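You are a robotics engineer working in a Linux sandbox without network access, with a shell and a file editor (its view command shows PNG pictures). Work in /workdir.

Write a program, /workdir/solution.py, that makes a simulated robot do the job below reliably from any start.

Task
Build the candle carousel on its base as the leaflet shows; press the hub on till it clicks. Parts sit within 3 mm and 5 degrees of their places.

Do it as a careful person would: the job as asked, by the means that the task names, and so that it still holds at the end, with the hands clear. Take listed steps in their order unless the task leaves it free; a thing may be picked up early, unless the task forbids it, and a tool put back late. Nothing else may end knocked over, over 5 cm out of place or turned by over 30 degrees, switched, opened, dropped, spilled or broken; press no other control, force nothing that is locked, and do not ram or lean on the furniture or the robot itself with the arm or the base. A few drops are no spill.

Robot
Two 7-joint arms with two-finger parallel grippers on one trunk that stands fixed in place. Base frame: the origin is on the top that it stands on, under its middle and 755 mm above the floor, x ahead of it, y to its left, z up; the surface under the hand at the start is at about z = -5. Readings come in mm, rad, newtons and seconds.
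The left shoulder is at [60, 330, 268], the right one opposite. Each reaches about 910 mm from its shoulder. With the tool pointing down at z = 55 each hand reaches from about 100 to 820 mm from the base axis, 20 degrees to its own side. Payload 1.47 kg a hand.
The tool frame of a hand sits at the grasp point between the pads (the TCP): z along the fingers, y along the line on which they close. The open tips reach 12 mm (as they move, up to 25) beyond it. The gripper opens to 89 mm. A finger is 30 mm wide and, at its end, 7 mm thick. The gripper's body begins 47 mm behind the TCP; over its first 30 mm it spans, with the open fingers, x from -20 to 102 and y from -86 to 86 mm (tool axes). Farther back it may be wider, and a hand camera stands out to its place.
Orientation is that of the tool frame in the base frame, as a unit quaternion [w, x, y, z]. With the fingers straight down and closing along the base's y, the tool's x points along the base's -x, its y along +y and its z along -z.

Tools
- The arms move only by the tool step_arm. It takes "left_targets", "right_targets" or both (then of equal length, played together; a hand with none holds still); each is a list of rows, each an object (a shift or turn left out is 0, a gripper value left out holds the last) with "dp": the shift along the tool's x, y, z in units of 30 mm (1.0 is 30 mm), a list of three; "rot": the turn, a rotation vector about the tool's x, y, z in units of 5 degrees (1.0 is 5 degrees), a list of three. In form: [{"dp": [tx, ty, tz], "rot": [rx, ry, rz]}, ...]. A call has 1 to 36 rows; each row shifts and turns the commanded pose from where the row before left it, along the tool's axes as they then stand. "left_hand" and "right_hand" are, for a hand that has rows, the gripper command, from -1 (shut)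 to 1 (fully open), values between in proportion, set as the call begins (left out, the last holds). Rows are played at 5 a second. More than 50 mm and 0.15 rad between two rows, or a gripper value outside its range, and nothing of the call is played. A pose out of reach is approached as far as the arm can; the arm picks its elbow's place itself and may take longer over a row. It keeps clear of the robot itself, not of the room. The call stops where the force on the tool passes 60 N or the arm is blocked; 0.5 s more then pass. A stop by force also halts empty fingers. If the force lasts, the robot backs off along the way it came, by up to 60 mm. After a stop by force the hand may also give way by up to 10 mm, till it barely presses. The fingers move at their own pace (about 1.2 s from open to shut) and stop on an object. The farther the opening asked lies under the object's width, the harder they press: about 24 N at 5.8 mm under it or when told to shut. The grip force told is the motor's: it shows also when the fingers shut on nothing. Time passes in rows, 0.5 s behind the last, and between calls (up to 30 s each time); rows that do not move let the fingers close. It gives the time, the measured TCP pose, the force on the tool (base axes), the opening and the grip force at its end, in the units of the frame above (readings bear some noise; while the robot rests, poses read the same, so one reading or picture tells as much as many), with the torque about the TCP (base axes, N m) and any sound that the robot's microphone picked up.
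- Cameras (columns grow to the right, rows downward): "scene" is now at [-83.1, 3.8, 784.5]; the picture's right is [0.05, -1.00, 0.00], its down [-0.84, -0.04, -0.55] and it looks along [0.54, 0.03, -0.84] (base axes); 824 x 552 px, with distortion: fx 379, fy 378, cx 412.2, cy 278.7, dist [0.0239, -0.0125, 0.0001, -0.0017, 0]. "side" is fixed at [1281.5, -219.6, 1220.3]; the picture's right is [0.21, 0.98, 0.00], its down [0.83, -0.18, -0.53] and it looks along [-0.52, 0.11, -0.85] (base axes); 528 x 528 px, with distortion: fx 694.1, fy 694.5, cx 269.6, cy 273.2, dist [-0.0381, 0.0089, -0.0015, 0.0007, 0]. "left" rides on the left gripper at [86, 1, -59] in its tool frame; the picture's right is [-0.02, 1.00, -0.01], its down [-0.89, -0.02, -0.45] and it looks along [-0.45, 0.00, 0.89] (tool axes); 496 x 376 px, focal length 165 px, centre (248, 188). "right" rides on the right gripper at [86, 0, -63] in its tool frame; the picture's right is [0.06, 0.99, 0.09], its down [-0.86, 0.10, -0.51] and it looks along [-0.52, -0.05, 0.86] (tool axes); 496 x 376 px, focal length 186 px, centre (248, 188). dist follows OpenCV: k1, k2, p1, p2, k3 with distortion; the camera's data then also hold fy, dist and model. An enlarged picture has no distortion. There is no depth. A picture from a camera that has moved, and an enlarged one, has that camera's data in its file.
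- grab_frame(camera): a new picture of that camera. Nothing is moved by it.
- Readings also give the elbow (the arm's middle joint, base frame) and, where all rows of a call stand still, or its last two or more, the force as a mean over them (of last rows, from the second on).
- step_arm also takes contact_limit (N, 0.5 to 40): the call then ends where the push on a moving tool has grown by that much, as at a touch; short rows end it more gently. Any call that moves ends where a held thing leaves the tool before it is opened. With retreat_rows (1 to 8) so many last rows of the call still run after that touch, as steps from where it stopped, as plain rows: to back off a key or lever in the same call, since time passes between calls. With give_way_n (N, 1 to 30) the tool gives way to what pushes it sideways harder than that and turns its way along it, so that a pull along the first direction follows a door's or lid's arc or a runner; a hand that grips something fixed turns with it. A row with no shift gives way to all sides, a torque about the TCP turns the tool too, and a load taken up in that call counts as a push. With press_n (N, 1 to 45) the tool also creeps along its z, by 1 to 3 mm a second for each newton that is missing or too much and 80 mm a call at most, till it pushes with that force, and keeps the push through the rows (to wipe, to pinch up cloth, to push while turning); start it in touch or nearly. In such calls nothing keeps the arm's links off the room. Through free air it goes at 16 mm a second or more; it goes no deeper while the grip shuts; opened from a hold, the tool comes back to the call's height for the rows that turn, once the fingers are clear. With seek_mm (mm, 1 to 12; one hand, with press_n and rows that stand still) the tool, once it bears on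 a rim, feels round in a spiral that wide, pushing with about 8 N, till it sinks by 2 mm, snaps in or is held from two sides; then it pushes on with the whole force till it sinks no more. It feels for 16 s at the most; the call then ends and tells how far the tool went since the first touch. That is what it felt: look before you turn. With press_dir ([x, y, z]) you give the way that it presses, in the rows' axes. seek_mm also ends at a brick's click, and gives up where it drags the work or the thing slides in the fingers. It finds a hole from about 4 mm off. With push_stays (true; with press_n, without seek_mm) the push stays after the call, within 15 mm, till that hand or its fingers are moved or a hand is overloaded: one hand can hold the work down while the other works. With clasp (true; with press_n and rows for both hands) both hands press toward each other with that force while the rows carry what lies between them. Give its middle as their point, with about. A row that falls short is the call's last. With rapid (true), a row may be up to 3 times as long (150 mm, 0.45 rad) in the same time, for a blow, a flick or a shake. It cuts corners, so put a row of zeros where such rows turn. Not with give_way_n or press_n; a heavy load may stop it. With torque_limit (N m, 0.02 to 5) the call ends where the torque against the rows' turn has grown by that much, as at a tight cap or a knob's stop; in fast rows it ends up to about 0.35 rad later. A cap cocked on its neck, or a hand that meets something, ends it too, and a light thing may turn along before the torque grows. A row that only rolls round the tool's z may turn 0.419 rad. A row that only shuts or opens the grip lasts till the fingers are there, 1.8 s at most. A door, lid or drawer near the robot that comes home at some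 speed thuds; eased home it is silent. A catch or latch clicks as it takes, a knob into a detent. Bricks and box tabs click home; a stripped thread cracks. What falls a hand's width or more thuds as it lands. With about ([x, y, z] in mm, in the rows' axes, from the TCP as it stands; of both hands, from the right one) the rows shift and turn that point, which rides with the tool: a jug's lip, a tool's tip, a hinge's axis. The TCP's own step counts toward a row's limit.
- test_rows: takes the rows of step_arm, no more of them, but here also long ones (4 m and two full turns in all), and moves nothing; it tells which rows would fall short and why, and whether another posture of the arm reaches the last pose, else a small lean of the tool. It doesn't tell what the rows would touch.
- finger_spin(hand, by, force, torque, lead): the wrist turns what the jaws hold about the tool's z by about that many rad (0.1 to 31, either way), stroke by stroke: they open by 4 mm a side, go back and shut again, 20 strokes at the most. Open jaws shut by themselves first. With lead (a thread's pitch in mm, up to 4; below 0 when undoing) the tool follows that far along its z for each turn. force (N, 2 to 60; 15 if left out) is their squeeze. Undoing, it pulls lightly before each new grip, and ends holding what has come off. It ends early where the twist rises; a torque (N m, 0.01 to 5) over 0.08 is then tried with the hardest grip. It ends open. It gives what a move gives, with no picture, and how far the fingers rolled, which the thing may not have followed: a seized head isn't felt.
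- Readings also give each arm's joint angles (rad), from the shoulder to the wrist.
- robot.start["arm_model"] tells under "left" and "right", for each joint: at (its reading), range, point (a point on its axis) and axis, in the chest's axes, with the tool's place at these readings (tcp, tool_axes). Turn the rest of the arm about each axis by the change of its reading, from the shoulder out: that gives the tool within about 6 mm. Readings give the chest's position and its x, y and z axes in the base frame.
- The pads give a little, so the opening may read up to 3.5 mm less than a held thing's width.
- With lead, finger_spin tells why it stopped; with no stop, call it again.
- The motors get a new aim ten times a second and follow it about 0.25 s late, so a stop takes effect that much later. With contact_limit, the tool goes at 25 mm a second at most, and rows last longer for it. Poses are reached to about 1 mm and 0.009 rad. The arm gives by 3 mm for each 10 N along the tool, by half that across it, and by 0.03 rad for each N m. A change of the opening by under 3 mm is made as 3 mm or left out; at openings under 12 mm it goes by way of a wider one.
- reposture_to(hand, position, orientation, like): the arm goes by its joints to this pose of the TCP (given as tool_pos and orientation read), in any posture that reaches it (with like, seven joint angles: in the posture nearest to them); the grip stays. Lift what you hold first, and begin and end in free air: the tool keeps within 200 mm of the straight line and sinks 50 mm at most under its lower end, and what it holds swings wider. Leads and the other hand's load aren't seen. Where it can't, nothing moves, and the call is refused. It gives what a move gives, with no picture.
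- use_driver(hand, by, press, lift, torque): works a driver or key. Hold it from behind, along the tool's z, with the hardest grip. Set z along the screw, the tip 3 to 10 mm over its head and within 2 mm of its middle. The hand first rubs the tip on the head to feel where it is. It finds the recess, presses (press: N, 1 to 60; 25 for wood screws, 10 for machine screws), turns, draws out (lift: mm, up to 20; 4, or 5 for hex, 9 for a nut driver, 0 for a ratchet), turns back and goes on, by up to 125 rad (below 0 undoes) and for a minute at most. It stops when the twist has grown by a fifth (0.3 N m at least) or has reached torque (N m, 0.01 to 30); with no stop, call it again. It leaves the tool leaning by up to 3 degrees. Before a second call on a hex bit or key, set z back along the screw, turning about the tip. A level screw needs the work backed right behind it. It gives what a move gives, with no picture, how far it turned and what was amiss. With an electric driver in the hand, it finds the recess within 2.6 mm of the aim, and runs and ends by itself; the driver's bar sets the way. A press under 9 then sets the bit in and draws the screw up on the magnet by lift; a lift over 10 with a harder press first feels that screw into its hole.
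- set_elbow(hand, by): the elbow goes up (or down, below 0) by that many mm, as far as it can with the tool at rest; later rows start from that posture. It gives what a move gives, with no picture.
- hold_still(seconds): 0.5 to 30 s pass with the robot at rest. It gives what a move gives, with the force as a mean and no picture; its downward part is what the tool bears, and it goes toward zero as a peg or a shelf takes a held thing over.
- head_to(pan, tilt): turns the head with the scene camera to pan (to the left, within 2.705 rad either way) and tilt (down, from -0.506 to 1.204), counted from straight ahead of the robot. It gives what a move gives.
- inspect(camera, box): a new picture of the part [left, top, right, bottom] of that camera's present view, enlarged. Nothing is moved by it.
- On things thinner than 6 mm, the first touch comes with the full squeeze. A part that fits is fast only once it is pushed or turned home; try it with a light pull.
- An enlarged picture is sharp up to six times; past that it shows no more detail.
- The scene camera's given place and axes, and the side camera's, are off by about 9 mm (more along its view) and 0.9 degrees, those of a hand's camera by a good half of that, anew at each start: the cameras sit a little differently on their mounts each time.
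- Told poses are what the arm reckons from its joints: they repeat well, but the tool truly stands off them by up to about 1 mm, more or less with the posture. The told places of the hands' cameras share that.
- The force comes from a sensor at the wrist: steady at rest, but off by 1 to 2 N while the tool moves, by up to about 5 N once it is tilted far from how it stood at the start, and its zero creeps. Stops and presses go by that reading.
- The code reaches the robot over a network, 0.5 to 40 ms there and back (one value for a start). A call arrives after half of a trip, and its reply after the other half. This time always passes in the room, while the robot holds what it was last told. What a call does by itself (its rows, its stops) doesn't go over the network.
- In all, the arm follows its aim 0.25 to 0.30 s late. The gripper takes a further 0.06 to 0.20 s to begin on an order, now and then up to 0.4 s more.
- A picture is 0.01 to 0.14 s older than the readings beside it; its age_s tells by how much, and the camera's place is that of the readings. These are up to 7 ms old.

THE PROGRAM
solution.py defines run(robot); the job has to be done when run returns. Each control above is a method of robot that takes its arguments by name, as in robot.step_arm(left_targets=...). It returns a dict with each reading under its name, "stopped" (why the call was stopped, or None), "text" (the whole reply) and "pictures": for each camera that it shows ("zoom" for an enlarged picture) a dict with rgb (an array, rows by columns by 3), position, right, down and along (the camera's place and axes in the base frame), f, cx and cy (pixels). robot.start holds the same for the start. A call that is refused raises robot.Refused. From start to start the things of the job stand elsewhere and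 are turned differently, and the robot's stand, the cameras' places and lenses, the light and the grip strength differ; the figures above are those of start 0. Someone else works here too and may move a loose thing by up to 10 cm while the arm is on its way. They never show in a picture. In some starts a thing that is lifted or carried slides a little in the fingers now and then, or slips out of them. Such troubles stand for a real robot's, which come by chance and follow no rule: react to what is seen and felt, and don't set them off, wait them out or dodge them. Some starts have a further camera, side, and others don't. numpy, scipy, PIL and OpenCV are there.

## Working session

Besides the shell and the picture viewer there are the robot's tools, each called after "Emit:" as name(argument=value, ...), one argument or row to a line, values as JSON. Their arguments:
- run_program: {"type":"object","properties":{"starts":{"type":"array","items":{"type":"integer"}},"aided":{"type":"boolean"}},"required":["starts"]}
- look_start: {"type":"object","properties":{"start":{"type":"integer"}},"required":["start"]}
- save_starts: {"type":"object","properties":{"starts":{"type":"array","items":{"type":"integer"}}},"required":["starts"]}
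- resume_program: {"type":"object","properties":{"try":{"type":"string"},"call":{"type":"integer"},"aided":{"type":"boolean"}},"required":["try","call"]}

Start 0 reads:
t: 0.0
left_tool_pos: [433.9, 162.9, 296.2]
left_orientation: [0.0, -0.002, 1.0, 0.0]
left_force: [0.0, 0.0, 0.0]
left_moment: [0.0, 0.0, 0.0]
left_finger_gap: 88.8
left_grasp_force: 0.1
left_joint angles: [0.853, -0.255, -0.386, 2.089, -0.099, 1.29, -2.632]
left_elbow: [57.1, 362.8, 564.0]
right_tool_pos: [424.6, -184.8, 263.7]
right_orientation: [0.0, 0.0, 1.0, 0.0]
right_force: [0.0, 0.0, 0.0]
right_moment: [0.0, 0.0, 0.0]
right_finger_gap: 88.8
right_grasp_force: 0.1
right_joint angles: [1.155, -0.372, -0.682, 2.218, -0.246, 1.227, -2.548]
right_elbow: [62.9, -406.1, 556.0]
chest position: [-0.2, -0.0, 268.1]
chest axes: [[1.0, 0.0004, 0.0], [-0.0004, 1.0, 0.0], [0.0, 0.0, 1.0]]
head pan, tilt: [0.051, 0.995]
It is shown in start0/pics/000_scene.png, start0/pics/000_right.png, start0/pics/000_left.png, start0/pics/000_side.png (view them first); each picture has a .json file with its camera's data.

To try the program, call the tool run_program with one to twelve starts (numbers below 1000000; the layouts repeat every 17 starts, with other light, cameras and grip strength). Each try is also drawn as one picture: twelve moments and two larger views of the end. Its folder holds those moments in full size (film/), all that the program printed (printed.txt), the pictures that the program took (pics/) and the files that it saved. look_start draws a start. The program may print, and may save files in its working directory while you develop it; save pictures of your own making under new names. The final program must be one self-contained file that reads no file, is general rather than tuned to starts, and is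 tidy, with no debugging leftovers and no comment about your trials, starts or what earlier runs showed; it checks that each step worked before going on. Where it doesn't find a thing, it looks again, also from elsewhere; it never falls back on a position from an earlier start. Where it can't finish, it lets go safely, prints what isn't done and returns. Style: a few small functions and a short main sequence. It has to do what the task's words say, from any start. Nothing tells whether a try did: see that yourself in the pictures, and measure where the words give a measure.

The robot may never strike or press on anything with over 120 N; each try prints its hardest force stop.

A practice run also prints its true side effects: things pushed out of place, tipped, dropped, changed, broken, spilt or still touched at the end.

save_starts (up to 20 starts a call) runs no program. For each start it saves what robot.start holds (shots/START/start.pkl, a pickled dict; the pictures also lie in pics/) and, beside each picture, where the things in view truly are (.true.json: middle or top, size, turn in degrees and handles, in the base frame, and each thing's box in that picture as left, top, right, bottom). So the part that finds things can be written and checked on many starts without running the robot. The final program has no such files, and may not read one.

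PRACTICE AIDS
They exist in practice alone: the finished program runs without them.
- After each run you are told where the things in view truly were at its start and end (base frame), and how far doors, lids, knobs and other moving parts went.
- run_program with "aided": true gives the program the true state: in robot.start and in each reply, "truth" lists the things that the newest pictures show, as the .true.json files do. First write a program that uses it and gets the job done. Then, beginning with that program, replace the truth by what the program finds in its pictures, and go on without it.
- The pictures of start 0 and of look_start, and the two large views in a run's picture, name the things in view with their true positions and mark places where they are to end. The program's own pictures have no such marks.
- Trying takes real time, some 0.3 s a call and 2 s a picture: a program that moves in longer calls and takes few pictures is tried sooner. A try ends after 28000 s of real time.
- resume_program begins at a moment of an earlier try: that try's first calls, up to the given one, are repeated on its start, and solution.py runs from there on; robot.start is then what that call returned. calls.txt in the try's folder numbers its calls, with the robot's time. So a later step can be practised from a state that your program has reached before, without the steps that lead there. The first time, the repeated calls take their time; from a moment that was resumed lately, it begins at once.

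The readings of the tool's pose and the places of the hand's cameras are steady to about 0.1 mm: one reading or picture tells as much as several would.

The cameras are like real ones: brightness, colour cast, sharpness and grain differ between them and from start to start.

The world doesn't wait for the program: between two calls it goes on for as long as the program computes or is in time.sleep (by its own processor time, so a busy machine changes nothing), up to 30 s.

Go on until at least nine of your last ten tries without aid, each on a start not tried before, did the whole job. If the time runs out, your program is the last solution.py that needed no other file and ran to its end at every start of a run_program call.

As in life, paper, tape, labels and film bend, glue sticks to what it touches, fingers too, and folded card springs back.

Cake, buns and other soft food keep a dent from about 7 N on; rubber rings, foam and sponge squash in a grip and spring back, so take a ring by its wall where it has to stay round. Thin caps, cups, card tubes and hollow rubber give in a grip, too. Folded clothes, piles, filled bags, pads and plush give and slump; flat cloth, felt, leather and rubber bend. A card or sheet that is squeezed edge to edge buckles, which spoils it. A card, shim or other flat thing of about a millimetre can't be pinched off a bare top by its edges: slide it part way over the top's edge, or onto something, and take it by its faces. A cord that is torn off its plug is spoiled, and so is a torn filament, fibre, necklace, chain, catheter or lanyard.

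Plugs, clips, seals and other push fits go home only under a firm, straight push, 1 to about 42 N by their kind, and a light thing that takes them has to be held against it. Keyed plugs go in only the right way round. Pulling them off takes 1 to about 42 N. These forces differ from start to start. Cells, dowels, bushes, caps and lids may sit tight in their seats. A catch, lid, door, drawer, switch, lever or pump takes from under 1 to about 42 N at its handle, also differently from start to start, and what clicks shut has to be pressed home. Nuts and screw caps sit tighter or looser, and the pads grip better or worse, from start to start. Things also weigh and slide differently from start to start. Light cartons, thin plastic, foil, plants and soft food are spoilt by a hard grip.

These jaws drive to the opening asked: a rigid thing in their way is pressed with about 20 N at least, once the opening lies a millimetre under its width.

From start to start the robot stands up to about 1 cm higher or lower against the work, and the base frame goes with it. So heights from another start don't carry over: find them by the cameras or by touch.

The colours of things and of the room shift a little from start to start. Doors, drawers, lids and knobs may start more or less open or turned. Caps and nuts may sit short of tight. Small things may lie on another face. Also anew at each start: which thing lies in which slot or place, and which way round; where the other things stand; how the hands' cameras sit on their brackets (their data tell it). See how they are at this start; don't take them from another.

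```bash
cd /workdir; ls -laR . | head -50; for f in start0/pics/*.json; do echo $f; cat $f; echo; done; nproc; free -g; python3 -V
```

```text
.:
total 16
drwxr-xr-x  4 agent agent 4096 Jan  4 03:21 .
drwxr-xr-x 22 root  root  4096 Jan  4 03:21 ..
drwxr-xr-x  2 agent agent 4096 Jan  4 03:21 pics
drwxr-xr-x  3 agent agent 4096 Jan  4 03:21 start0

./pics:
total 8
drwxr-xr-x 2 agent agent 4096 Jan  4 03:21 .
drwxr-xr-x 4 agent agent 4096 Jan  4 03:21 ..

./start0:
total 12
drwxr-xr-x 3 agent agent 4096 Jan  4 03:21 .
drwxr-xr-x 4 agent agent 4096 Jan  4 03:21 ..
drwxr-xr-x 2 agent agent 4096 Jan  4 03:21 pics

./start0/pics:
total 1632
drwxr-xr-x 2 agent agent   4096 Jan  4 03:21 .
drwxr-xr-x 3 agent agent   4096 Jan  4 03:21 ..
-rw-r--r-- 1 agent agent    196 Jan  1  1970 000_left.json
-rw-r--r-- 1 agent agent 286902 Jan  1  1970 000_left.png
-rw-r--r-- 1 agent agent    197 Jan  1  1970 000_right.json
-rw-r--r-- 1 agent agent 293717 Jan  1  1970 000_right.png
-rw-r--r-- 1 agent agent    272 Jan  1  1970 000_scene.json
-rw-r--r-- 1 agent agent 633962 Jan  1  1970 000_scene.png
-rw-r--r-- 1 agent agent    273 Jan  1  1970 000_side.json
-rw-r--r-- 1 agent agent 422765 Jan  1  1970 000_side.png
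start0/pics/000_left.json
{"position": [348.2, 163.1, 354.5], "right": [0.0166, 0.9998, 0.0058], "down": [0.8943, -0.0175, 0.4471], "along": [0.4471, -0.0022, -0.8944], "f": 164.6, "cx": 248.0, "cy": 188.0, "age_s": 0.043}
start0/pics/000_right.json
{"position": [337.2, -184.3, 325.9], "right": [-0.0572, 0.9942, -0.0916], "down": [0.8546, 0.0961, 0.5103], "along": [0.5162, -0.049, -0.8551], "f": 185.7, "cx": 248.0, "cy": 188.0, "age_s": 0.023}
start0/pics/000_scene.json
{"position": [-83.1, 3.8, 784.5], "right": [0.0508, -0.9987, 0.0], "down": [-0.8373, -0.0426, -0.5451], "along": [0.5444, 0.0277, -0.8384], "f": 379.0, "cx": 412.2, "cy": 278.7, "fy": 378.0, "dist": [0.0239, -0.0125, 0.0001, -0.0017, 0], "model": "radial", "age_s": 0.038}
start0/pics/000_side.json
{"position": [1281.5, -219.6, 1220.3], "right": [0.2069, 0.9784, 0.0], "down": [0.8316, -0.1759, -0.5268], "along": [-0.5154, 0.109, -0.85], "f": 694.1, "cx": 269.6, "cy": 273.2, "fy": 694.5, "dist": [-0.0381, 0.0089, -0.0015, 0.0007, 0], "model": "radial", "age_s": 0.036}
2
               total        used        free      shared  buff/cache   available
Mem:               3           0           3           0           0           3
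Swap:              0           0           0
Python 3.13.15
```

View /workdir/start0/pics/000_scene.png

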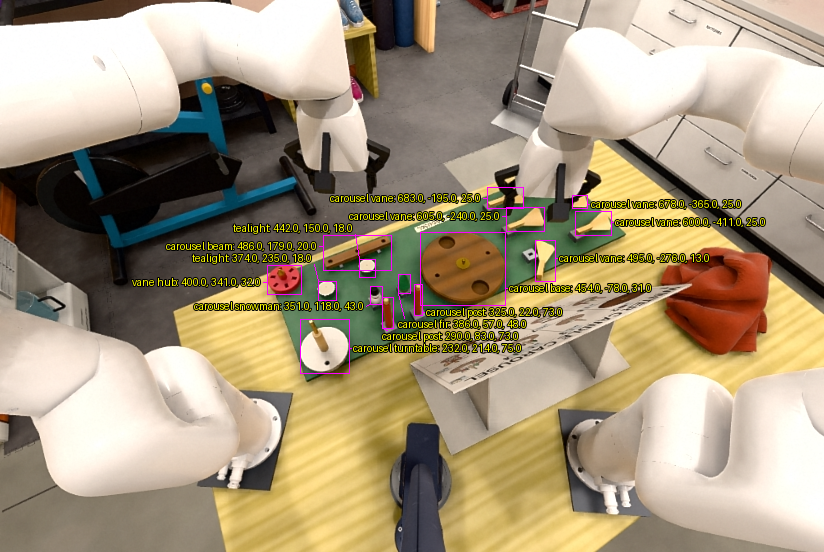

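View /workdir/start0/pics/000_right.png

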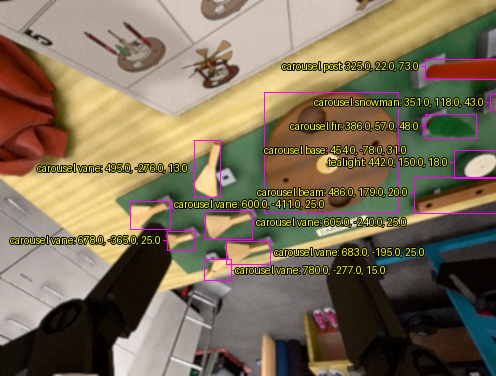

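View /workdir/start0/pics/000_left.png

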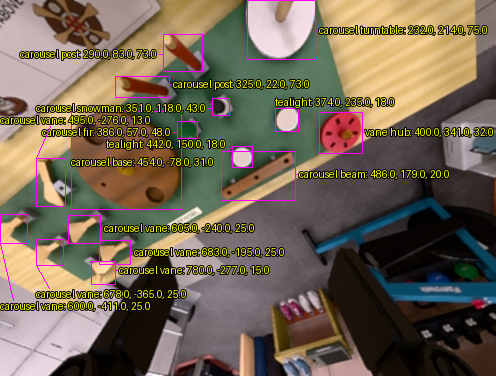

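View /workdir/start0/pics/000_side.png

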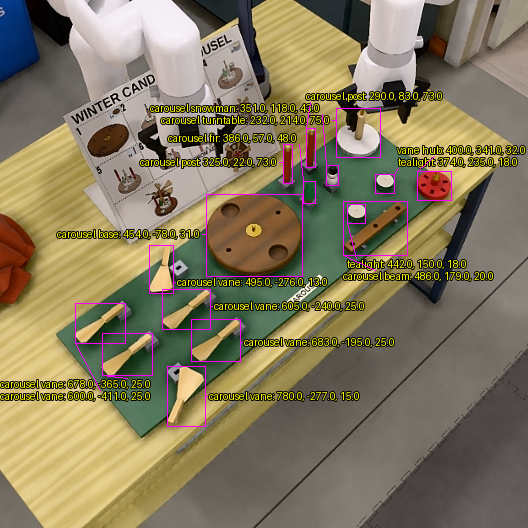

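Emit:
save_starts(
  starts=[0,1,2,3,4,5,6,7,8,9,10,11,12,13,14,15,16],
)

```text
shots/0: start.pkl, pics/000_scene.true.json, pics/000_right.true.json, pics/000_left.true.json, pics/000_side.true.json
shots/1: start.pkl, pics/000_scene.true.json, pics/000_right.true.json, pics/000_left.true.json, pics/000_side.true.json
shots/2: start.pkl, pics/000_scene.true.json, pics/000_right.true.json, pics/000_left.true.json, pics/000_side.true.json
shots/3: start.pkl, pics/000_scene.true.json, pics/000_right.true.json, pics/000_left.true.json, pics/000_side.true.json
shots/4: start.pkl, pics/000_scene.true.json, pics/000_right.true.json, pics/000_left.true.json, pics/000_side.true.json
shots/5: start.pkl, pics/000_scene.true.json, pics/000_right.true.json, pics/000_left.true.json, pics/000_side.true.json
shots/6: start.pkl, pics/000_scene.true.json, pics/000_right.true.json, pics/000_left.true.json, pics/000_side.true.json
shots/7: start.pkl, pics/000_scene.true.json, pics/000_right.true.json, pics/000_left.true.json, pics/000_side.true.json
shots/8: start.pkl, pics/000_scene.true.json, pics/000_right.true.json, pics/000_left.true.json, pics/000_side.true.json
shots/9: start.pkl, pics/000_scene.true.json, pics/000_right.true.json, pics/000_left.true.json, pics/000_side.true.json
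shots/10: start.pkl, pics/000_scene.true.json, pics/000_right.true.json, pics/000_left.true.json, pics/000_side.true.json
shots/11: start.pkl, pics/000_scene.true.json, pics/000_right.true.json, pics/000_left.true.json, pics/000_side.true.json
shots/12: start.pkl, pics/000_scene.true.json, pics/000_right.true.json, pics/000_left.true.json, pics/000_side.true.json
shots/13: start.pkl, pics/000_scene.true.json, pics/000_right.true.json, pics/000_left.true.json, pics/000_side.true.json
shots/14: start.pkl, pics/000_scene.true.json, pics/000_right.true.json, pics/000_left.true.json, pics/000_side.true.json
shots/15: start.pkl, pics/000_scene.true.json, pics/000_right.true.json, pics/000_left.true.json, pics/000_side.true.json
shots/16: start.pkl, pics/000_scene.true.json, pics/000_right.true.json, pics/000_left.true.json, pics/000_side.true.json
```

Emit:
look_start(
  start=1,
)

```text
t: 0.0
left_tool_pos: [384.1, 76.5, 316.3]
left_orientation: [0.0, 0.0, 1.0, 0.0]
left_force: [0.0, 0.0, 0.0]
left_moment: [0.0, 0.0, 0.0]
left_finger_gap: 88.9
left_grasp_force: 0.1
left_joint angles: [0.646, -0.23, 0.016, 2.03, 0.003, 1.342, -2.48]
left_elbow: [46.9, 339.0, 564.9]
right_tool_pos: [404.2, -225.4, 311.4]
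right_orientation: [0.0, 0.0, 1.0, 0.0]
right_force: [0.0, 0.0, 0.0]
right_moment: [0.0, 0.0, 0.0]
right_finger_gap: 88.9
right_grasp_force: 0.2
right_joint angles: [1.126, -0.538, -0.649, 2.185, -0.319, 1.408, -2.539]
right_elbow: [40.1, -447.1, 541.2]
chest position: [-0.1, 0.1, 268.1]
chest axes: [[1.0, 0.0002, 0.0], [-0.0002, 1.0, 0.0], [0.0, 0.0, 1.0]]
head pan, tilt: [-0.281, 0.915]
pictures: runs/002_start1/pics/000_scene.png, runs/002_start1/pics/000_right.png, runs/002_start1/pics/000_left.png, runs/002_start1/pics/000_side.png
```

```bash
cd /workdir; ls -R shots/0; cat shots/0/pics/000_side.true.json; python3 -c "
import pickle
d=pickle.load(open('shots/0/start.pkl','rb'))
for k,v in d.items():
    if k=='pictures':
        for c,p in v.items(): print(c,{a:(b.shape if hasattr(b,'shape') else b) for a,b in p.items()})
    else: print(k,repr(v))
"
```

```text
shots/0:
pics
start.pkl

shots/0/pics:
000_left.json
000_left.png
000_left.true.json
000_right.json
000_right.png
000_right.true.json
000_scene.json
000_scene.png
000_scene.true.json
000_side.json
000_side.png
000_side.true.json
{"time_s": 0.0, "things": [{"name": "carousel base", "centre": [454.0, -78.0, 31.0], "size": [200.0, 200.0, 48.0], "yaw": -59.0, "tilt": 0, "foot_top_z": [7.0, 55.0], "box": [206, 194, 302, 276]}, {"name": "carousel turntable", "centre": [232.0, 214.0, 75.0], "size": [100.0, 100.0, 136.0], "yaw": -160.0, "tilt": 0, "foot_top_z": [7.0, 143.0], "box": [336, 108, 380, 157]}, {"name": "carousel fir", "centre": [386.0, 57.0, 48.0], "size": [28.0, 28.0, 73.0], "yaw": 120.0, "tilt": 0, "foot_top_z": [12.0, 85.0], "box": [303, 181, 315, 203]}, {"name": "carousel snowman", "centre": [351.0, 118.0, 43.0], "size": [27.0, 27.0, 63.0], "yaw": 120.0, "tilt": 0, "foot_top_z": [12.0, 75.0], "box":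 [326, 165, 338, 185]}, {"name": "tealight", "centre": [442.0, 150.0, 18.0], "size": [38.0, 38.0, 22.0], "yaw": -94.0, "tilt": 0, "foot_top_z": [7.0, 29.0], "box": [347, 204, 365, 223]}, {"name": "carousel post", "centre": [325.0, 22.0, 73.0], "size": [16.0, 16.0, 124.0], "yaw": 120.0, "tilt": 0, "foot_top_z": [11.0, 135.0], "box": [283, 144, 292, 183]}, {"name": "tealight", "centre": [374.0, 235.0, 18.0], "size": [38.0, 38.0, 22.0], "yaw": 17.0, "tilt": 0, "foot_top_z": [7.0, 29.0], "box": [375, 174, 394, 193]}, {"name": "carousel post", "centre": [290.0, 83.0, 73.0], "size": [16.0, 16.0, 124.0], "yaw": 120.0, "tilt": 0, "foot_top_z": [11.0, 135.0], "box": [306, 128, 315, 167]}, {"name": "carousel beam", "centre": [486.0, 179.0, 20.0], "size": [170.0, 24.0, 12.0], "yaw": -60.0, "tilt": 0, "foot_top_z": [14.0, 26.0], "box": [343, 201, 407, 255]}, {"name": "carousel vane", "centre": [683.0, -195.0, 25.0], "size": [107.0, 46.0, 35.0], "yaw": -60.0, "tilt": 3, "foot_top_z": [4.0, 45.0], "box": [191, 319, 240, 361]}, {"name": "carousel vane", "centre": [605.0, -240.0, 25.0], "size": [107.0, 46.0, 35.0], "yaw": -60.0, "tilt": 3, "foot_top_z": [4.0, 45.0], "box": [162, 289, 210, 329]}, {"name": "carousel vane", "centre": [495.0, -276.0, 13.0], "size": [107.0, 46.0, 35.0], "yaw": -15.0, "tilt": 19, "foot_top_z": [-12.0, 37.0], "box": [149, 245, 173, 293]}, {"name": "carousel vane", "centre": [780.0, -277.0, 15.0], "size": [107.0, 46.0, 35.0], "yaw": 148.0, "tilt": 6, "foot_top_z": [-7.0, 38.0], "box": [167, 366, 205, 426]}, {"name": "carousel vane", "centre": [678.0, -365.0, 25.0], "size": [107.0, 46.0, 35.0], "yaw": -60.0, "tilt": 3, "foot_top_z": [4.0, 45.0], "box": [102, 333, 152, 375]}, {"name": "carousel vane", "centre": [600.0, -411.0, 25.0], "size": [107.0, 46.0, 35.0],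 "yaw": -60.0, "tilt": 3, "foot_top_z": [4.0, 45.0], "box": [75, 303, 125, 343]}, {"name": "vane hub", "centre": [400.0, 341.0, 32.0], "size": [74.0, 74.0, 50.0], "yaw": -91.0, "tilt": 0, "foot_top_z": [7.0, 57.0], "box": [417, 171, 451, 200]}]}stopped None
text 't: 0.0\nleft_tool_pos: [433.9, 162.9, 296.2]\nleft_orientation: [0.0, -0.002, 1.0, 0.0]\nleft_force: [0.0, 0.0, 0.0]\nleft_moment: [0.0, 0.0, 0.0]\nleft_finger_gap: 88.8\nleft_grasp_force: 0.1\nleft_joint angles: [0.853, -0.255, -0.386, 2.089, -0.099, 1.29, -2.632]\nleft_elbow: [57.1, 362.8, 564.0]\nright_tool_pos: [424.6, -184.8, 263.7]\nright_orientation: [0.0, 0.0, 1.0, 0.0]\nright_force: [0.0, 0.0, 0.0]\nright_moment: [0.0, 0.0, 0.0]\nright_finger_gap: 88.8\nright_grasp_force: 0.1\nright_joint angles: [1.155, -0.372, -0.682, 2.218, -0.246, 1.227, -2.548]\nright_elbow: [62.9, -406.1, 556.0]\nchest position: [-0.2, -0.0, 268.1]\nchest axes: [[1.0, 0.0004, 0.0], [-0.0004, 1.0, 0.0], [0.0, 0.0, 1.0]]\nhead pan, tilt: [0.051, 0.995]'
t 0.0
left_tool_pos [433.9, 162.9, 296.2]
left_orientation [0.0, -0.002, 1.0, 0.0]
left_force [0.0, 0.0, 0.0]
left_moment [0.0, 0.0, 0.0]
left_finger_gap 88.8
left_grasp_force 0.1
left_joint angles [0.853, -0.255, -0.386, 2.089, -0.099, 1.29, -2.632]
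left_elbow [57.1, 362.8, 564.0]
right_tool_pos [424.6, -184.8, 263.7]
right_orientation [0.0, 0.0, 1.0, 0.0]
right_force [0.0, 0.0, 0.0]
right_moment [0.0, 0.0, 0.0]
right_finger_gap 88.8
right_grasp_force 0.1
right_joint angles [1.155, -0.372, -0.682, 2.218, -0.246, 1.227, -2.548]
right_elbow [62.9, -406.1, 556.0]
chest position [-0.2, -0.0, 268.1]
chest axes [[1.0, 0.0004, 0.0], [-0.0004, 1.0, 0.0], [0.0, 0.0, 1.0]]
head pan, tilt [0.051, 0.995]
scene {'position': (3,), 'right': (3,), 'down': (3,), 'along': (3,), 'f': 379.0, 'cx': 412.2, 'cy': 278.7, 'fy': 378.0, 'dist': (5,), 'model': 'radial', 'age_s': 0.038, 'rgb': (552, 824, 3)}
right {'position': (3,), 'right': (3,), 'down': (3,), 'along': (3,), 'f': 185.7, 'cx': 248.0, 'cy': 188.0, 'age_s': 0.023, 'rgb': (376, 496, 3)}
left {'position': (3,), 'right': (3,), 'down': (3,), 'along': (3,), 'f': 164.6, 'cx': 248.0, 'cy': 188.0, 'age_s': 0.043, 'rgb': (376, 496, 3)}
side {'position': (3,), 'right': (3,), 'down': (3,), 'along': (3,), 'f': 694.1, 'cx': 269.6, 'cy': 273.2, 'fy': 694.5, 'dist': (5,), 'model': 'radial', 'age_s': 0.036, 'rgb': (528, 528, 3)}
arm_model {'left': {'at': [0.85399, -0.25464, -0.38502, 2.08933, -0.09896, 1.28997, -2.63161], 'range': [[-3.05433, 3.05433], [-2.02458, 2.05949], [-3.05433, 3.05433], [-0.05236, 3.15905], [-3.05433, 3.05433], [-1.65806, 3.10669], [-3.05433, 3.05433]], 'point': [[60.0, 330.0, 0.0], [60.0, 330.0, 0.0], [11.5, 385.7, 283.6], [57.3, 363.1, 295.8], [367.3, 199.4, 275.1], [367.3, 199.4, 275.1], [433.8, 162.5, 178.2]], 'axis': [[0.0, 0.0, -1.0], [0.7539, 0.657, 0.0], [0.1655, -0.1899, -0.9677], [0.4599, 0.8829, -0.0946], [-0.8398, 0.4671, 0.2768], [0.4862, 0.8739, 0.0004], [-0.0005, -0.0002, 1.0]], 'slides': [False, False, False, False, False, False, False], 'tcp': [433.8, 162.5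, 28.4], 'tool_axes': [[-1.0, -0.0023, -0.0005], [-0.0023, 1.0, 0.0002], [0.0005, 0.0002, -1.0]]}, 'right': {'at': [1.15576, -0.37088, -0.68155, 2.21901, -0.24539, 1.22644, -2.5487], 'range': [[-3.05433, 3.05433], [-2.02458, 2.05949], [-3.05433, 3.05433], [-0.05236, 3.15905], [-3.05433, 3.05433], [-1.65806, 3.10669], [-3.05433, 3.05433]], 'point': [[60.0, -330.0, 0.0], [60.0, -330.0, 0.0], [17.2, -427.2, 273.1], [62.8, -405.7, 287.9], [361.7, -227.1, 242.7], [361.7, -227.1, 242.7], [424.6, -184.6, 145.7]], 'axis': [[0.0, 0.0, 1.0], [-0.9151, 0.4032, 0.0], [-0.1461, -0.3317, 0.932], [-0.4739, 0.8504, 0.2283], [0.7804, 0.5258, -0.3384], [-0.5588, 0.8293, -0.0002], [-0.0006, -0.0007, -1.0]], 'slides': [False, False, False, False, False, False, False], 'tcp': [424.5, -184.8, -4.1], 'tool_axes': [[-1.0, -0.0001, 0.0006], [-0.0001, 1.0, -0.0007], [-0.0006, -0.0007, -1.0]]}}
```

View /workdir/runs/002_start1/pics/000_scene.png

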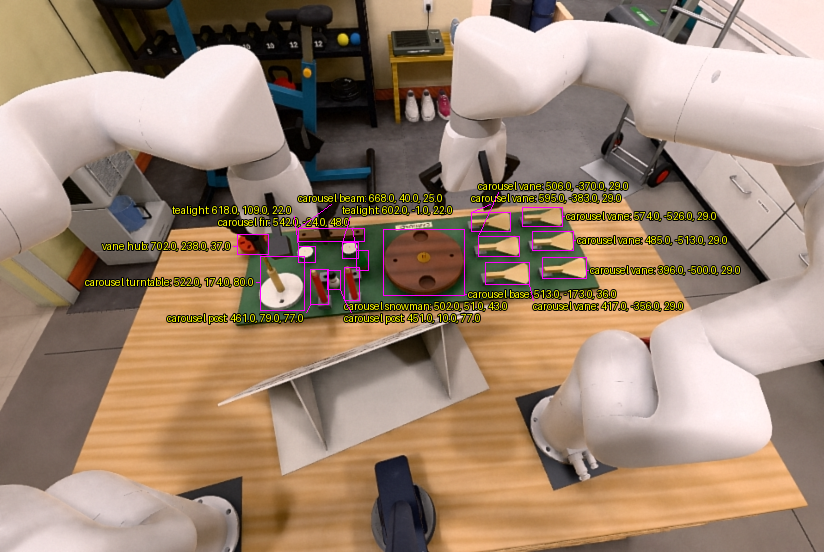

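View /workdir/runs/002_start1/pics/000_side.png

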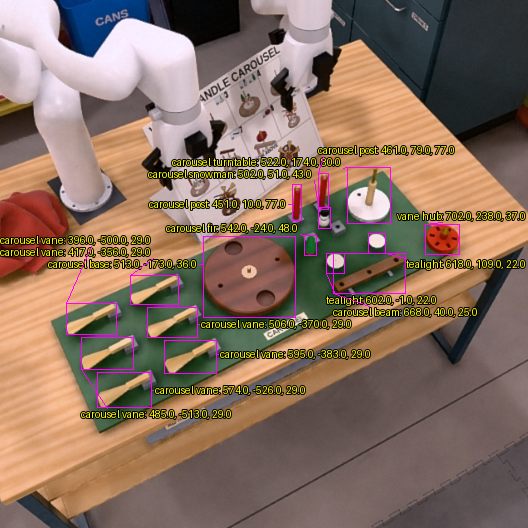

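```bash
cd /workdir; mkdir -p dev; cat > dev/tr.py <<'E'
import json,glob,pickle,numpy as np
def truth(s):
    T={}
    for f in glob.glob(f'/workdir/shots/{s}/pics/*.true.json'):
        for t in json.load(open(f))['things']:
            T[(t['name'],tuple(t['centre']))]=t
    return sorted(T.values(),key=lambda t:t['name'])
def start(s): return pickle.load(open(f'/workdir/shots/{s}/start.pkl','rb'))
E
cd dev; python3 -c "
from tr import *
for s in range(17):
    T=truth(s); d=start(s)
    b=[t for t in T if t['name']=='carousel base'][0]
    print('== start',s,list(d['pictures']),d['left_tool_pos'],d['right_tool_pos'],[ (c,p['rgb'].shape,p['f']) for c,p in d['pictures'].items()])
    for t in T: print('  ',t['name'],t['centre'],t['size'],t['yaw'],t['tilt'],t['foot_top_z'],{k:v for k,v in t.items() if k not in ('name','centre','size','yaw','tilt','foot_top_z','box')})
" > all_truth.txt; head -120 all_truth.txt; grep == all_truth.txt
```

```text
== start 0 ['scene', 'right', 'left', 'side'] [433.9, 162.9, 296.2] [424.6, -184.8, 263.7] [('scene', (552, 824, 3), 379.0), ('right', (376, 496, 3), 185.7), ('left', (376, 496, 3), 164.6), ('side', (528, 528, 3), 694.1)]
   carousel base [454.0, -78.0, 31.0] [200.0, 200.0, 48.0] -59.0 0 [7.0, 55.0] {}
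   carousel beam [486.0, 179.0, 20.0] [170.0, 24.0, 12.0] -60.0 0 [14.0, 26.0] {}
   carousel fir [386.0, 57.0, 48.0] [28.0, 28.0, 73.0] 120.0 0 [12.0, 85.0] {}
   carousel post [325.0, 22.0, 73.0] [16.0, 16.0, 124.0] 120.0 0 [11.0, 135.0] {}
   carousel post [290.0, 83.0, 73.0] [16.0, 16.0, 124.0] 120.0 0 [11.0, 135.0] {}
   carousel snowman [351.0, 118.0, 43.0] [27.0, 27.0, 63.0] 120.0 0 [12.0, 75.0] {}
   carousel turntable [232.0, 214.0, 75.0] [100.0, 100.0, 136.0] -160.0 0 [7.0, 143.0] {}
   carousel vane [683.0, -195.0, 25.0] [107.0, 46.0, 35.0] -60.0 3 [4.0, 45.0] {}
   carousel vane [605.0, -240.0, 25.0] [107.0, 46.0, 35.0] -60.0 3 [4.0, 45.0] {}
   carousel vane [495.0, -276.0, 13.0] [107.0, 46.0, 35.0] -15.0 19 [-12.0, 37.0] {}
   carousel vane [780.0, -277.0, 15.0] [107.0, 46.0, 35.0] 148.0 6 [-7.0, 38.0] {}
   carousel vane [678.0, -365.0, 25.0] [107.0, 46.0, 35.0] -60.0 3 [4.0, 45.0] {}
   carousel vane [600.0, -411.0, 25.0] [107.0, 46.0, 35.0] -60.0 3 [4.0, 45.0] {}
   tealight [442.0, 150.0, 18.0] [38.0, 38.0, 22.0] -94.0 0 [7.0, 29.0] {}
   tealight [374.0, 235.0, 18.0] [38.0, 38.0, 22.0] 17.0 0 [7.0, 29.0] {}
   vane hub [400.0, 341.0, 32.0] [74.0, 74.0, 50.0] -91.0 0 [7.0, 57.0] {}
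== start 1 ['scene', 'right', 'left', 'side'] [384.1, 76.5, 316.3] [404.2, -225.4, 311.4] [('scene', (552, 824, 3), 387.4), ('right', (376, 496, 3), 170.3), ('left', (376, 496, 3), 185.2), ('side', (528, 528, 3), 652.6)]
   carousel base [513.0, -173.0, 36.0] [200.0, 200.0, 48.0] 81.0 0 [12.0, 60.0] {}
   carousel beam [668.0, 40.0, 25.0] [170.0, 24.0, 12.0] -101.0 0 [19.0, 31.0] {}
   carousel fir [542.0, -24.0, 48.0] [28.0, 28.0, 73.0] 101.0 0 [12.0, 85.0] {}
   carousel post [451.0, 10.0, 77.0] [16.0, 16.0, 124.0] -43.0 0 [15.0, 139.0] {}
   carousel post [461.0, 79.0, 77.0] [16.0, 16.0, 124.0] 82.0 0 [15.0, 139.0] {}
   carousel snowman [502.0, 51.0, 43.0] [27.0, 27.0, 63.0] -129.0 0 [12.0, 75.0] {}
   carousel turntable [522.0, 174.0, 80.0] [100.0, 100.0, 136.0] -180.0 0 [12.0, 148.0] {}
   carousel vane [595.0, -383.0, 29.0] [107.0, 46.0, 35.0] -98.0 3 [8.0, 49.0] {}
   carousel vane [506.0, -370.0, 29.0] [107.0, 46.0, 35.0] -98.0 3 [8.0, 49.0] {}
   carousel vane [417.0, -356.0, 29.0] [107.0, 46.0, 35.0] -98.0 3 [8.0, 49.0] {}
   carousel vane [574.0, -526.0, 29.0] [107.0, 46.0, 35.0] -98.0 3 [8.0, 49.0] {}
   carousel vane [485.0, -513.0, 29.0] [107.0, 46.0, 35.0] -98.0 3 [8.0, 49.0] {}
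   carousel vane [396.0, -500.0, 29.0] [107.0, 46.0, 35.0] -98.0 3 [8.0, 49.0] {}
   tealight [602.0, -1.0, 22.0] [38.0, 38.0, 22.0] 107.0 0 [12.0, 33.0] {}
   tealight [618.0, 109.0, 22.0] [38.0, 38.0, 22.0] -147.0 0 [12.0, 33.0] {}
   vane hub [702.0, 238.0, 37.0] [74.0, 74.0, 50.0] 161.0 0 [12.0, 62.0] {}
== start 2 ['scene', 'right', 'left', 'side'] [373.2, 120.1, 367.8] [345.6, -184.2, 334.3] [('scene', (552, 824, 3), 403.4), ('right', (376, 496, 3), 155.0), ('left', (376, 496, 3), 171.2), ('side', (528, 528, 3), 427.4)]
   carousel base [502.0, -71.0, 33.0] [200.0, 200.0, 48.0] -168.0 0 [9.0, 57.0] {}
   carousel beam [611.0, 187.0, 22.0] [170.0, 24.0, 12.0] 116.0 0 [16.0, 28.0] {}
   carousel fir [704.0, -76.0, 45.0] [28.0, 28.0, 73.0] -145.0 0 [9.0, 82.0] {}
   carousel post [422.0, 71.0, 74.0] [16.0, 16.0, 124.0] 82.0 0 [12.0, 136.0] {}
   carousel post [407.0, 140.0, 74.0] [16.0, 16.0, 124.0] 28.0 0 [12.0, 136.0] {}
   carousel snowman [671.0, 32.0, 40.0] [27.0, 27.0, 63.0] 131.0 0 [9.0, 72.0] {}
   carousel turntable [435.0, 337.0, 77.0] [100.0, 100.0, 136.0] -69.0 0 [9.0, 145.0] {}
   carousel vane [726.0, -211.0, 17.0] [107.0, 46.0, 35.0] 124.0 7 [-5.0, 39.0] {}
   carousel vane [606.0, -265.0, 26.0] [107.0, 46.0, 35.0] -78.0 3 [5.0, 47.0] {}
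   carousel vane [465.0, -316.0, 10.0] [107.0, 46.0, 35.0] -79.0 12 [-17.0, 37.0] {}
   carousel vane [725.0, -388.0, 26.0] [107.0, 46.0, 35.0] -78.0 3 [5.0, 46.0] {}
   carousel vane [637.0, -407.0, 26.0] [107.0, 46.0, 35.0] -78.0 3 [5.0, 46.0] {}
   carousel vane [549.0, -425.0, 26.0] [107.0, 46.0, 35.0] -78.0 3 [5.0, 46.0] {}
   tealight [569.0, 168.0, 19.0] [38.0, 38.0, 22.0] 177.0 0 [9.0, 30.0] {}
   tealight [396.0, 182.0, 19.0] [38.0, 38.0, 22.0] -98.0 0 [9.0, 30.0] {}
   vane hub [584.0, 354.0, 34.0] [74.0, 74.0, 50.0] -178.0 0 [9.0, 59.0] {}
== start 3 ['scene', 'right', 'left', 'side'] [356.7, 162.7, 359.0] [375.6, -110.2, 342.6] [('scene', (552, 824, 3), 354.3), ('right', (376, 496, 3), 186.5), ('left', (376, 496, 3), 161.2), ('side', (528, 528, 3), 552.5)]
   carousel base [463.0, -73.0, 27.0] [200.0, 200.0, 48.0] 131.0 0 [3.0, 51.0] {}
   carousel beam [431.0, 184.0, 16.0] [170.0, 24.0, 12.0] -59.0 0 [10.0, 22.0] {}
   carousel fir [338.0, 44.0, 44.0] [28.0, 28.0, 73.0] -160.0 0 [8.0, 81.0] {}
   carousel post [276.0, -28.0, 65.0] [16.0, 16.0, 124.0] 109.0 0 [3.0, 127.0] {}
   carousel post [231.0, 77.0, 65.0] [16.0, 16.0, 124.0] 32.0 0 [3.0, 127.0] {}
   carousel snowman [367.0, 95.0, 15.0] [27.0, 27.0, 63.0] 83.0 96 [-4.0, 35.0] {}
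   carousel turntable [205.0, 141.0, 71.0] [100.0, 100.0, 136.0] -133.0 0 [3.0, 139.0] {}
   carousel vane [673.0, -154.0, 20.0] [107.0, 46.0, 35.0] -50.0 3 [0.0, 41.0] {}
   carousel vane [604.0, -211.0, 20.0] [107.0, 46.0, 35.0] -50.0 3 [0.0, 41.0] {}
   carousel vane [535.0, -269.0, 20.0] [107.0, 46.0, 35.0] -50.0 3 [0.0, 41.0] {}
   carousel vane [766.0, -265.0, 20.0] [107.0, 46.0, 35.0] -50.0 3 [0.0, 41.0] {}
   carousel vane [697.0, -323.0, 20.0] [107.0, 46.0, 35.0] -50.0 3 [0.0, 41.0] {}
   carousel vane [628.0, -380.0, 20.0] [107.0, 46.0, 35.0] -50.0 3 [0.0, 41.0] {}
   tealight [367.0, 127.0, 14.0] [38.0, 38.0, 22.0] 177.0 0 [3.0, 25.0] {}
   tealight [331.0, 169.0, 14.0] [38.0, 38.0, 22.0] -50.0 0 [3.0, 25.0] {}
   vane hub [309.0, 338.0, 28.0] [74.0, 74.0, 50.0] 119.0 0 [3.0, 53.0] {}
== start 4 ['scene', 'right', 'left', 'side'] [443.5, 130.8, 275.5] [396.3, -238.5, 304.2] [('scene', (552, 824, 3), 368.0), ('right', (376, 496, 3), 186.1), ('left', (376, 496, 3), 181.6), ('side', (528, 528, 3), 563.1)]
   carousel base [515.0, -101.0, 35.0] [200.0, 200.0, 48.0] 88.0 0 [11.0, 59.0] {}
   carousel beam [600.0, 154.0, 24.0] [170.0, 24.0, 12.0] 100.0 0 [18.0, 30.0] {}
   carousel fir [436.0, 49.0, 48.0] [28.0, 28.0, 73.0] 8.0 0 [11.0, 84.0] {}
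   carousel post [395.0, 61.0, 77.0] [16.0, 16.0, 124.0] 58.0 0 [15.0, 139.0] {}
   carousel post [382.0, 129.0, 77.0] [16.0, 16.0, 124.0] 100.0 0 [15.0, 139.0] {}
   carousel snowman [528.0, 96.0, 23.0] [27.0, 27.0, 63.0] 121.0 96 [4.0, 43.0] {}
   carousel turntable [351.0, 272.0, 79.0] [100.0, 100.0, 136.0] -148.0 0 [11.0, 147.0] {}
   carousel vane [705.0, -208.0, 13.0] [107.0, 46.0, 35.0] 100.0 32 [-16.0, 43.0] {}
   carousel vane [569.0, -281.0, 28.0] [107.0, 46.0, 35.0] -80.0 3 [8.0, 49.0] {}
   carousel vane [480.0, -297.0, 28.0] [107.0, 46.0, 35.0] -80.0 3 [8.0, 49.0] {}
   carousel vane [705.0, -420.0, 16.0] [107.0, 46.0, 35.0] 153.0 19 [-8.0, 41.0] {}
   carousel vane [595.0, -424.0, 28.0] [107.0, 46.0, 35.0] -80.0 3 [8.0, 49.0] {}
   carousel vane [506.0, -440.0, 28.0] [107.0, 46.0, 35.0] -80.0 3 [8.0, 49.0] {}
   tealight [675.0, -32.0, 18.0] [38.0, 38.0, 22.0] 133.0 35 [-6.0, 42.0] {}
   tealight [439.0, 214.0, 22.0] [38.0, 38.0, 22.0] 3.0 0 [11.0, 33.0] {}
   vane hub [512.0, 331.0, 36.0] [74.0, 74.0, 50.0] 123.0 0 [11.0, 61.0] {}
== start 5 ['scene', 'right', 'left', 'side'] [365.5, 140.6, 336.6] [335.5, -202.2, 346.7] [('scene', (552, 824, 3), 373.1), ('right', (376, 496, 3), 150.5), ('left', (376, 496, 3), 154.7), ('side', (528, 528, 3), 493.1)]
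   carousel base [516.0, -74.0, 32.0] [200.0, 200.0, 48.0] -92.0 0 [8.0, 56.0] {}
   carousel beam [662.0, 136.0, 18.0] [170.0, 24.0, 12.0] 59.0 4 [7.0, 29.0] {}
   carousel fir [643.0, -148.0, 44.0] [28.0, 28.0, 73.0] -161.0 0 [8.0, 81.0] {}
   carousel post [423.0, 68.0, 70.0] [16.0, 16.0, 124.0] -126.0 0 [8.0, 132.0] {}
   carousel post [438.0, 161.0, 73.0] [16.0, 16.0, 124.0] -83.0 0 [11.0, 135.0] {}
   carousel snowman [664.0, -53.0, 39.0] [27.0, 27.0, 63.0] 133.0 0 [8.0, 71.0] {}
   carousel turntable [501.0, 325.0, 76.0] [100.0, 100.0, 136.0] 129.0 0 [8.0, 144.0] {}
   carousel vane [630.0, -279.0, 25.0] [107.0, 46.0, 35.0] -91.0 3 [4.0, 45.0] {}
   carousel vane [540.0, -277.0, 25.0] [107.0, 46.0, 35.0] -91.0 3 [4.0, 45.0] {}
   carousel vane [450.0, -276.0, 25.0] [107.0, 46.0, 35.0] -91.0 3 [4.0, 45.0] {}
   carousel vane [627.0, -424.0, 25.0] [107.0, 46.0, 35.0] -91.0 3 [4.0, 45.0] {}
   carousel vane [537.0, -422.0, 25.0] [107.0, 46.0, 35.0] -91.0 3 [4.0, 45.0] {}
   carousel vane [447.0, -421.0, 25.0] [107.0, 46.0, 35.0] -91.0 3 [4.0, 45.0] {}
   tealight [579.0, 141.0, 18.0] [38.0, 38.0, 22.0] 160.0 0 [8.0, 29.0] {}
   tealight [616.0, 264.0, 18.0] [38.0, 38.0, 22.0] 81.0 0 [8.0, 29.0] {}
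   vane hub [677.0, 333.0, 33.0] [74.0, 74.0, 50.0] -73.0 0 [8.0, 58.0] {}
== start 6 ['scene', 'right', 'left', 'side'] [366.3, 138.7, 342.2] [409.6, -216.1, 314.3] [('scene', (552, 824, 3), 358.0), ('right', (376, 496, 3), 182.5), ('left', (376, 496, 3), 178.9), ('side', (528, 528, 3), 522.8)]
   carousel base [531.0, -133.0, 32.0] [200.0, 200.0, 48.0] -106.0 0 [8.0, 56.0] {}
   carousel beam [662.0, 94.0, 21.0] [170.0, 24.0, 12.0] -102.0 0 [15.0, 27.0] {}
   carousel fir [490.0, 49.0, 44.0] [28.0, 28.0, 73.0] -62.0 0 [8.0, 81.0] {}
   carousel post [449.0, 61.0, 73.0] [16.0, 16.0, 124.0] 86.0 0 [11.0, 135.0] {}
   carousel post [454.0, 131.0, 73.0] [16.0, 16.0, 124.0] -36.0 0 [11.0, 135.0] {}
   carousel snowman [583.0, 113.0, 39.0] [27.0, 27.0, 63.0] -175.0 0 [8.0, 71.0] {}
   carousel turntable [524.0, 272.0, 76.0] [100.0, 100.0, 136.0] 127.0 0 [8.0, 144.0] {}
   carousel vane [702.0, -166.0, 7.0] [107.0, 46.0, 35.0] -118.0 59 [-22.0, 36.0] {}
   carousel vane [530.0, -313.0, 25.0] [107.0, 46.0, 35.0] -94.0 3 [4.0, 45.0] {}
   carousel vane [242.0, -314.0, 4.0] [107.0, 46.0, 35.0] -34.0 33 [-32.0, 40.0] {}
   carousel vane [630.0, -375.0, 13.0] [107.0, 46.0, 35.0] -178.0 19 [-11.0, 37.0] {}
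   carousel vane [519.0, -457.0, 25.0] [107.0, 46.0, 35.0] -94.0 3 [4.0, 45.0] {}
   carousel vane [430.0, -451.0, 25.0] [107.0, 46.0, 35.0] -94.0 3 [4.0, 45.0] {}
   tealight [586.0, 59.0, 18.0] [38.0, 38.0, 22.0] -167.0 0 [8.0, 29.0] {}
   tealight [607.0, 154.0, 18.0] [38.0, 38.0, 22.0] -140.0 0 [8.0, 29.0] {}
   vane hub [670.0, 258.0, 33.0] [74.0, 74.0, 50.0] 52.0 0 [8.0, 58.0] {}
== start 7 ['scene', 'right', 'left', 'side'] [380.6, 92.2, 334.7] [349.3, -177.2, 329.4] [('scene', (552, 824, 3), 373.2), ('right', (376, 496, 3), 188.9), ('left', (376, 496, 3), 170.8), ('side', (528, 528, 3), 701.0)]
== start 0 ['scene', 'right', 'left', 'side'] [433.9, 162.9, 296.2] [424.6, -184.8, 263.7] [('scene', (552, 824, 3), 379.0), ('right', (376, 496, 3), 185.7), ('left', (376, 496, 3), 164.6), ('side', (528, 528, 3), 694.1)]
== start 1 ['scene', 'right', 'left', 'side'] [384.1, 76.5, 316.3] [404.2, -225.4, 311.4] [('scene', (552, 824, 3), 387.4), ('right', (376, 496, 3), 170.3), ('left', (376, 496, 3), 185.2), ('side', (528, 528, 3), 652.6)]
== start 2 ['scene', 'right', 'left', 'side'] [373.2, 120.1, 367.8] [345.6, -184.2, 334.3] [('scene', (552, 824, 3), 403.4), ('right', (376, 496, 3), 155.0), ('left', (376, 496, 3), 171.2), ('side', (528, 528, 3), 427.4)]
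== start 3 ['scene', 'right', 'left', 'side'] [356.7, 162.7, 359.0] [375.6, -110.2, 342.6] [('scene', (552, 824, 3), 354.3), ('right', (376, 496, 3), 186.5), ('left', (376, 496, 3), 161.2), ('side', (528, 528, 3), 552.5)]
== start 4 ['scene', 'right', 'left', 'side'] [443.5, 130.8, 275.5] [396.3, -238.5, 304.2] [('scene', (552, 824, 3), 368.0), ('right', (376, 496, 3), 186.1), ('left', (376, 496, 3), 181.6), ('side', (528, 528, 3), 563.1)]
== start 5 ['scene', 'right', 'left', 'side'] [365.5, 140.6, 336.6] [335.5, -202.2, 346.7] [('scene', (552, 824, 3), 373.1), ('right', (376, 496, 3), 150.5), ('left', (376, 496, 3), 154.7), ('side', (528, 528, 3), 493.1)]
== start 6 ['scene', 'right', 'left', 'side'] [366.3, 138.7, 342.2] [409.6, -216.1, 314.3] [('scene', (552, 824, 3), 358.0), ('right', (376, 496, 3), 182.5), ('left', (376, 496, 3), 178.9), ('side', (528, 528, 3), 522.8)]
== start 7 ['scene', 'right', 'left', 'side'] [380.6, 92.2, 334.7] [349.3, -177.2, 329.4] [('scene', (552, 824, 3), 373.2), ('right', (376, 496, 3), 188.9), ('left', (376, 496, 3), 170.8), ('side', (528, 528, 3), 701.0)]
== start 8 ['scene', 'right', 'left', 'side'] [388.4, 52.8, 292.0] [399.8, -393.8, 316.6] [('scene', (552, 824, 3), 321.6), ('right', (376, 496, 3), 163.1), ('left', (376, 496, 3), 177.5), ('side', (528, 528, 3), 407.8)]
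== start 9 ['scene', 'right', 'left', 'side'] [419.2, 195.5, 365.6] [447.3, -119.9, 282.2] [('scene', (552, 824, 3), 419.8), ('right', (376, 496, 3), 173.5), ('left', (376, 496, 3), 160.7), ('side', (528, 528, 3), 506.4)]
== start 10 ['scene', 'right', 'left', 'side'] [421.7, 191.6, 312.2] [363.6, -146.2, 372.2] [('scene', (552, 824, 3), 383.6), ('right', (376, 496, 3), 167.0), ('left', (376, 496, 3), 173.9), ('side', (528, 528, 3), 551.7)]
== start 11 ['scene', 'right', 'left', 'side'] [411.7, 211.9, 281.6] [361.2, -151.5, 341.3] [('scene', (552, 824, 3), 334.8), ('right', (376, 496, 3), 169.8), ('left', (376, 496, 3), 154.3), ('side', (528, 528, 3), 694.1)]
== start 12 ['scene', 'right', 'left', 'side'] [371.5, 124.7, 359.8] [439.2, -145.6, 286.4] [('scene', (552, 824, 3), 336.1), ('right', (376, 496, 3), 183.7), ('left', (376, 496, 3), 177.5), ('side', (528, 528, 3), 535.3)]
== start 13 ['scene', 'right', 'left', 'side'] [318.6, -34.2, 369.7] [324.3, -424.4, 358.6] [('scene', (552, 824, 3), 395.8), ('right', (376, 496, 3), 175.7), ('left', (376, 496, 3), 167.8), ('side', (528, 528, 3), 413.1)]
== start 14 ['scene', 'right', 'left', 'side'] [408.4, 217.1, 322.4] [372.6, -121.4, 357.2] [('scene', (552, 824, 3), 441.3), ('right', (376, 496, 3), 174.1), ('left', (376, 496, 3), 187.7), ('side', (528, 528, 3), 687.2)]
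== start 15 ['scene', 'right', 'left', 'side'] [369.3, 130.4, 347.4] [371.5, -123.4, 340.7] [('scene', (552, 824, 3), 346.1), ('right', (376, 496, 3), 172.7), ('left', (376, 496, 3), 152.2), ('side', (528, 528, 3), 460.8)]
== start 16 ['scene', 'right', 'left', 'side'] [359.2, 155.2, 314.1] [446.8, -121.0, 262.0] [('scene', (552, 824, 3), 373.1), ('right', (376, 496, 3), 156.4), ('left', (376, 496, 3), 180.0), ('side', (528, 528, 3), 488.8)]
```

```bash
cd /workdir/dev; python3 -c "
from tr import *
import cv2
ims=[]
for s in range(17):
    d=start(s); im=d['pictures']['scene']['rgb'][:,:,::-1].copy()
    im=cv2.resize(im,(660,442),interpolation=cv2.INTER_AREA)
    cv2.putText(im,str(s),(10,30),0,1,(0,255,255),2); ims.append(im)
ims.append(np.zeros_like(ims[0]))
for k in range(2):
    cv2.imwrite(f'm{k}.png',np.vstack([np.hstack(ims[k*9+i*3:k*9+i*3+3]) for i in range(3)]))
"
```

```text
(no output)
```

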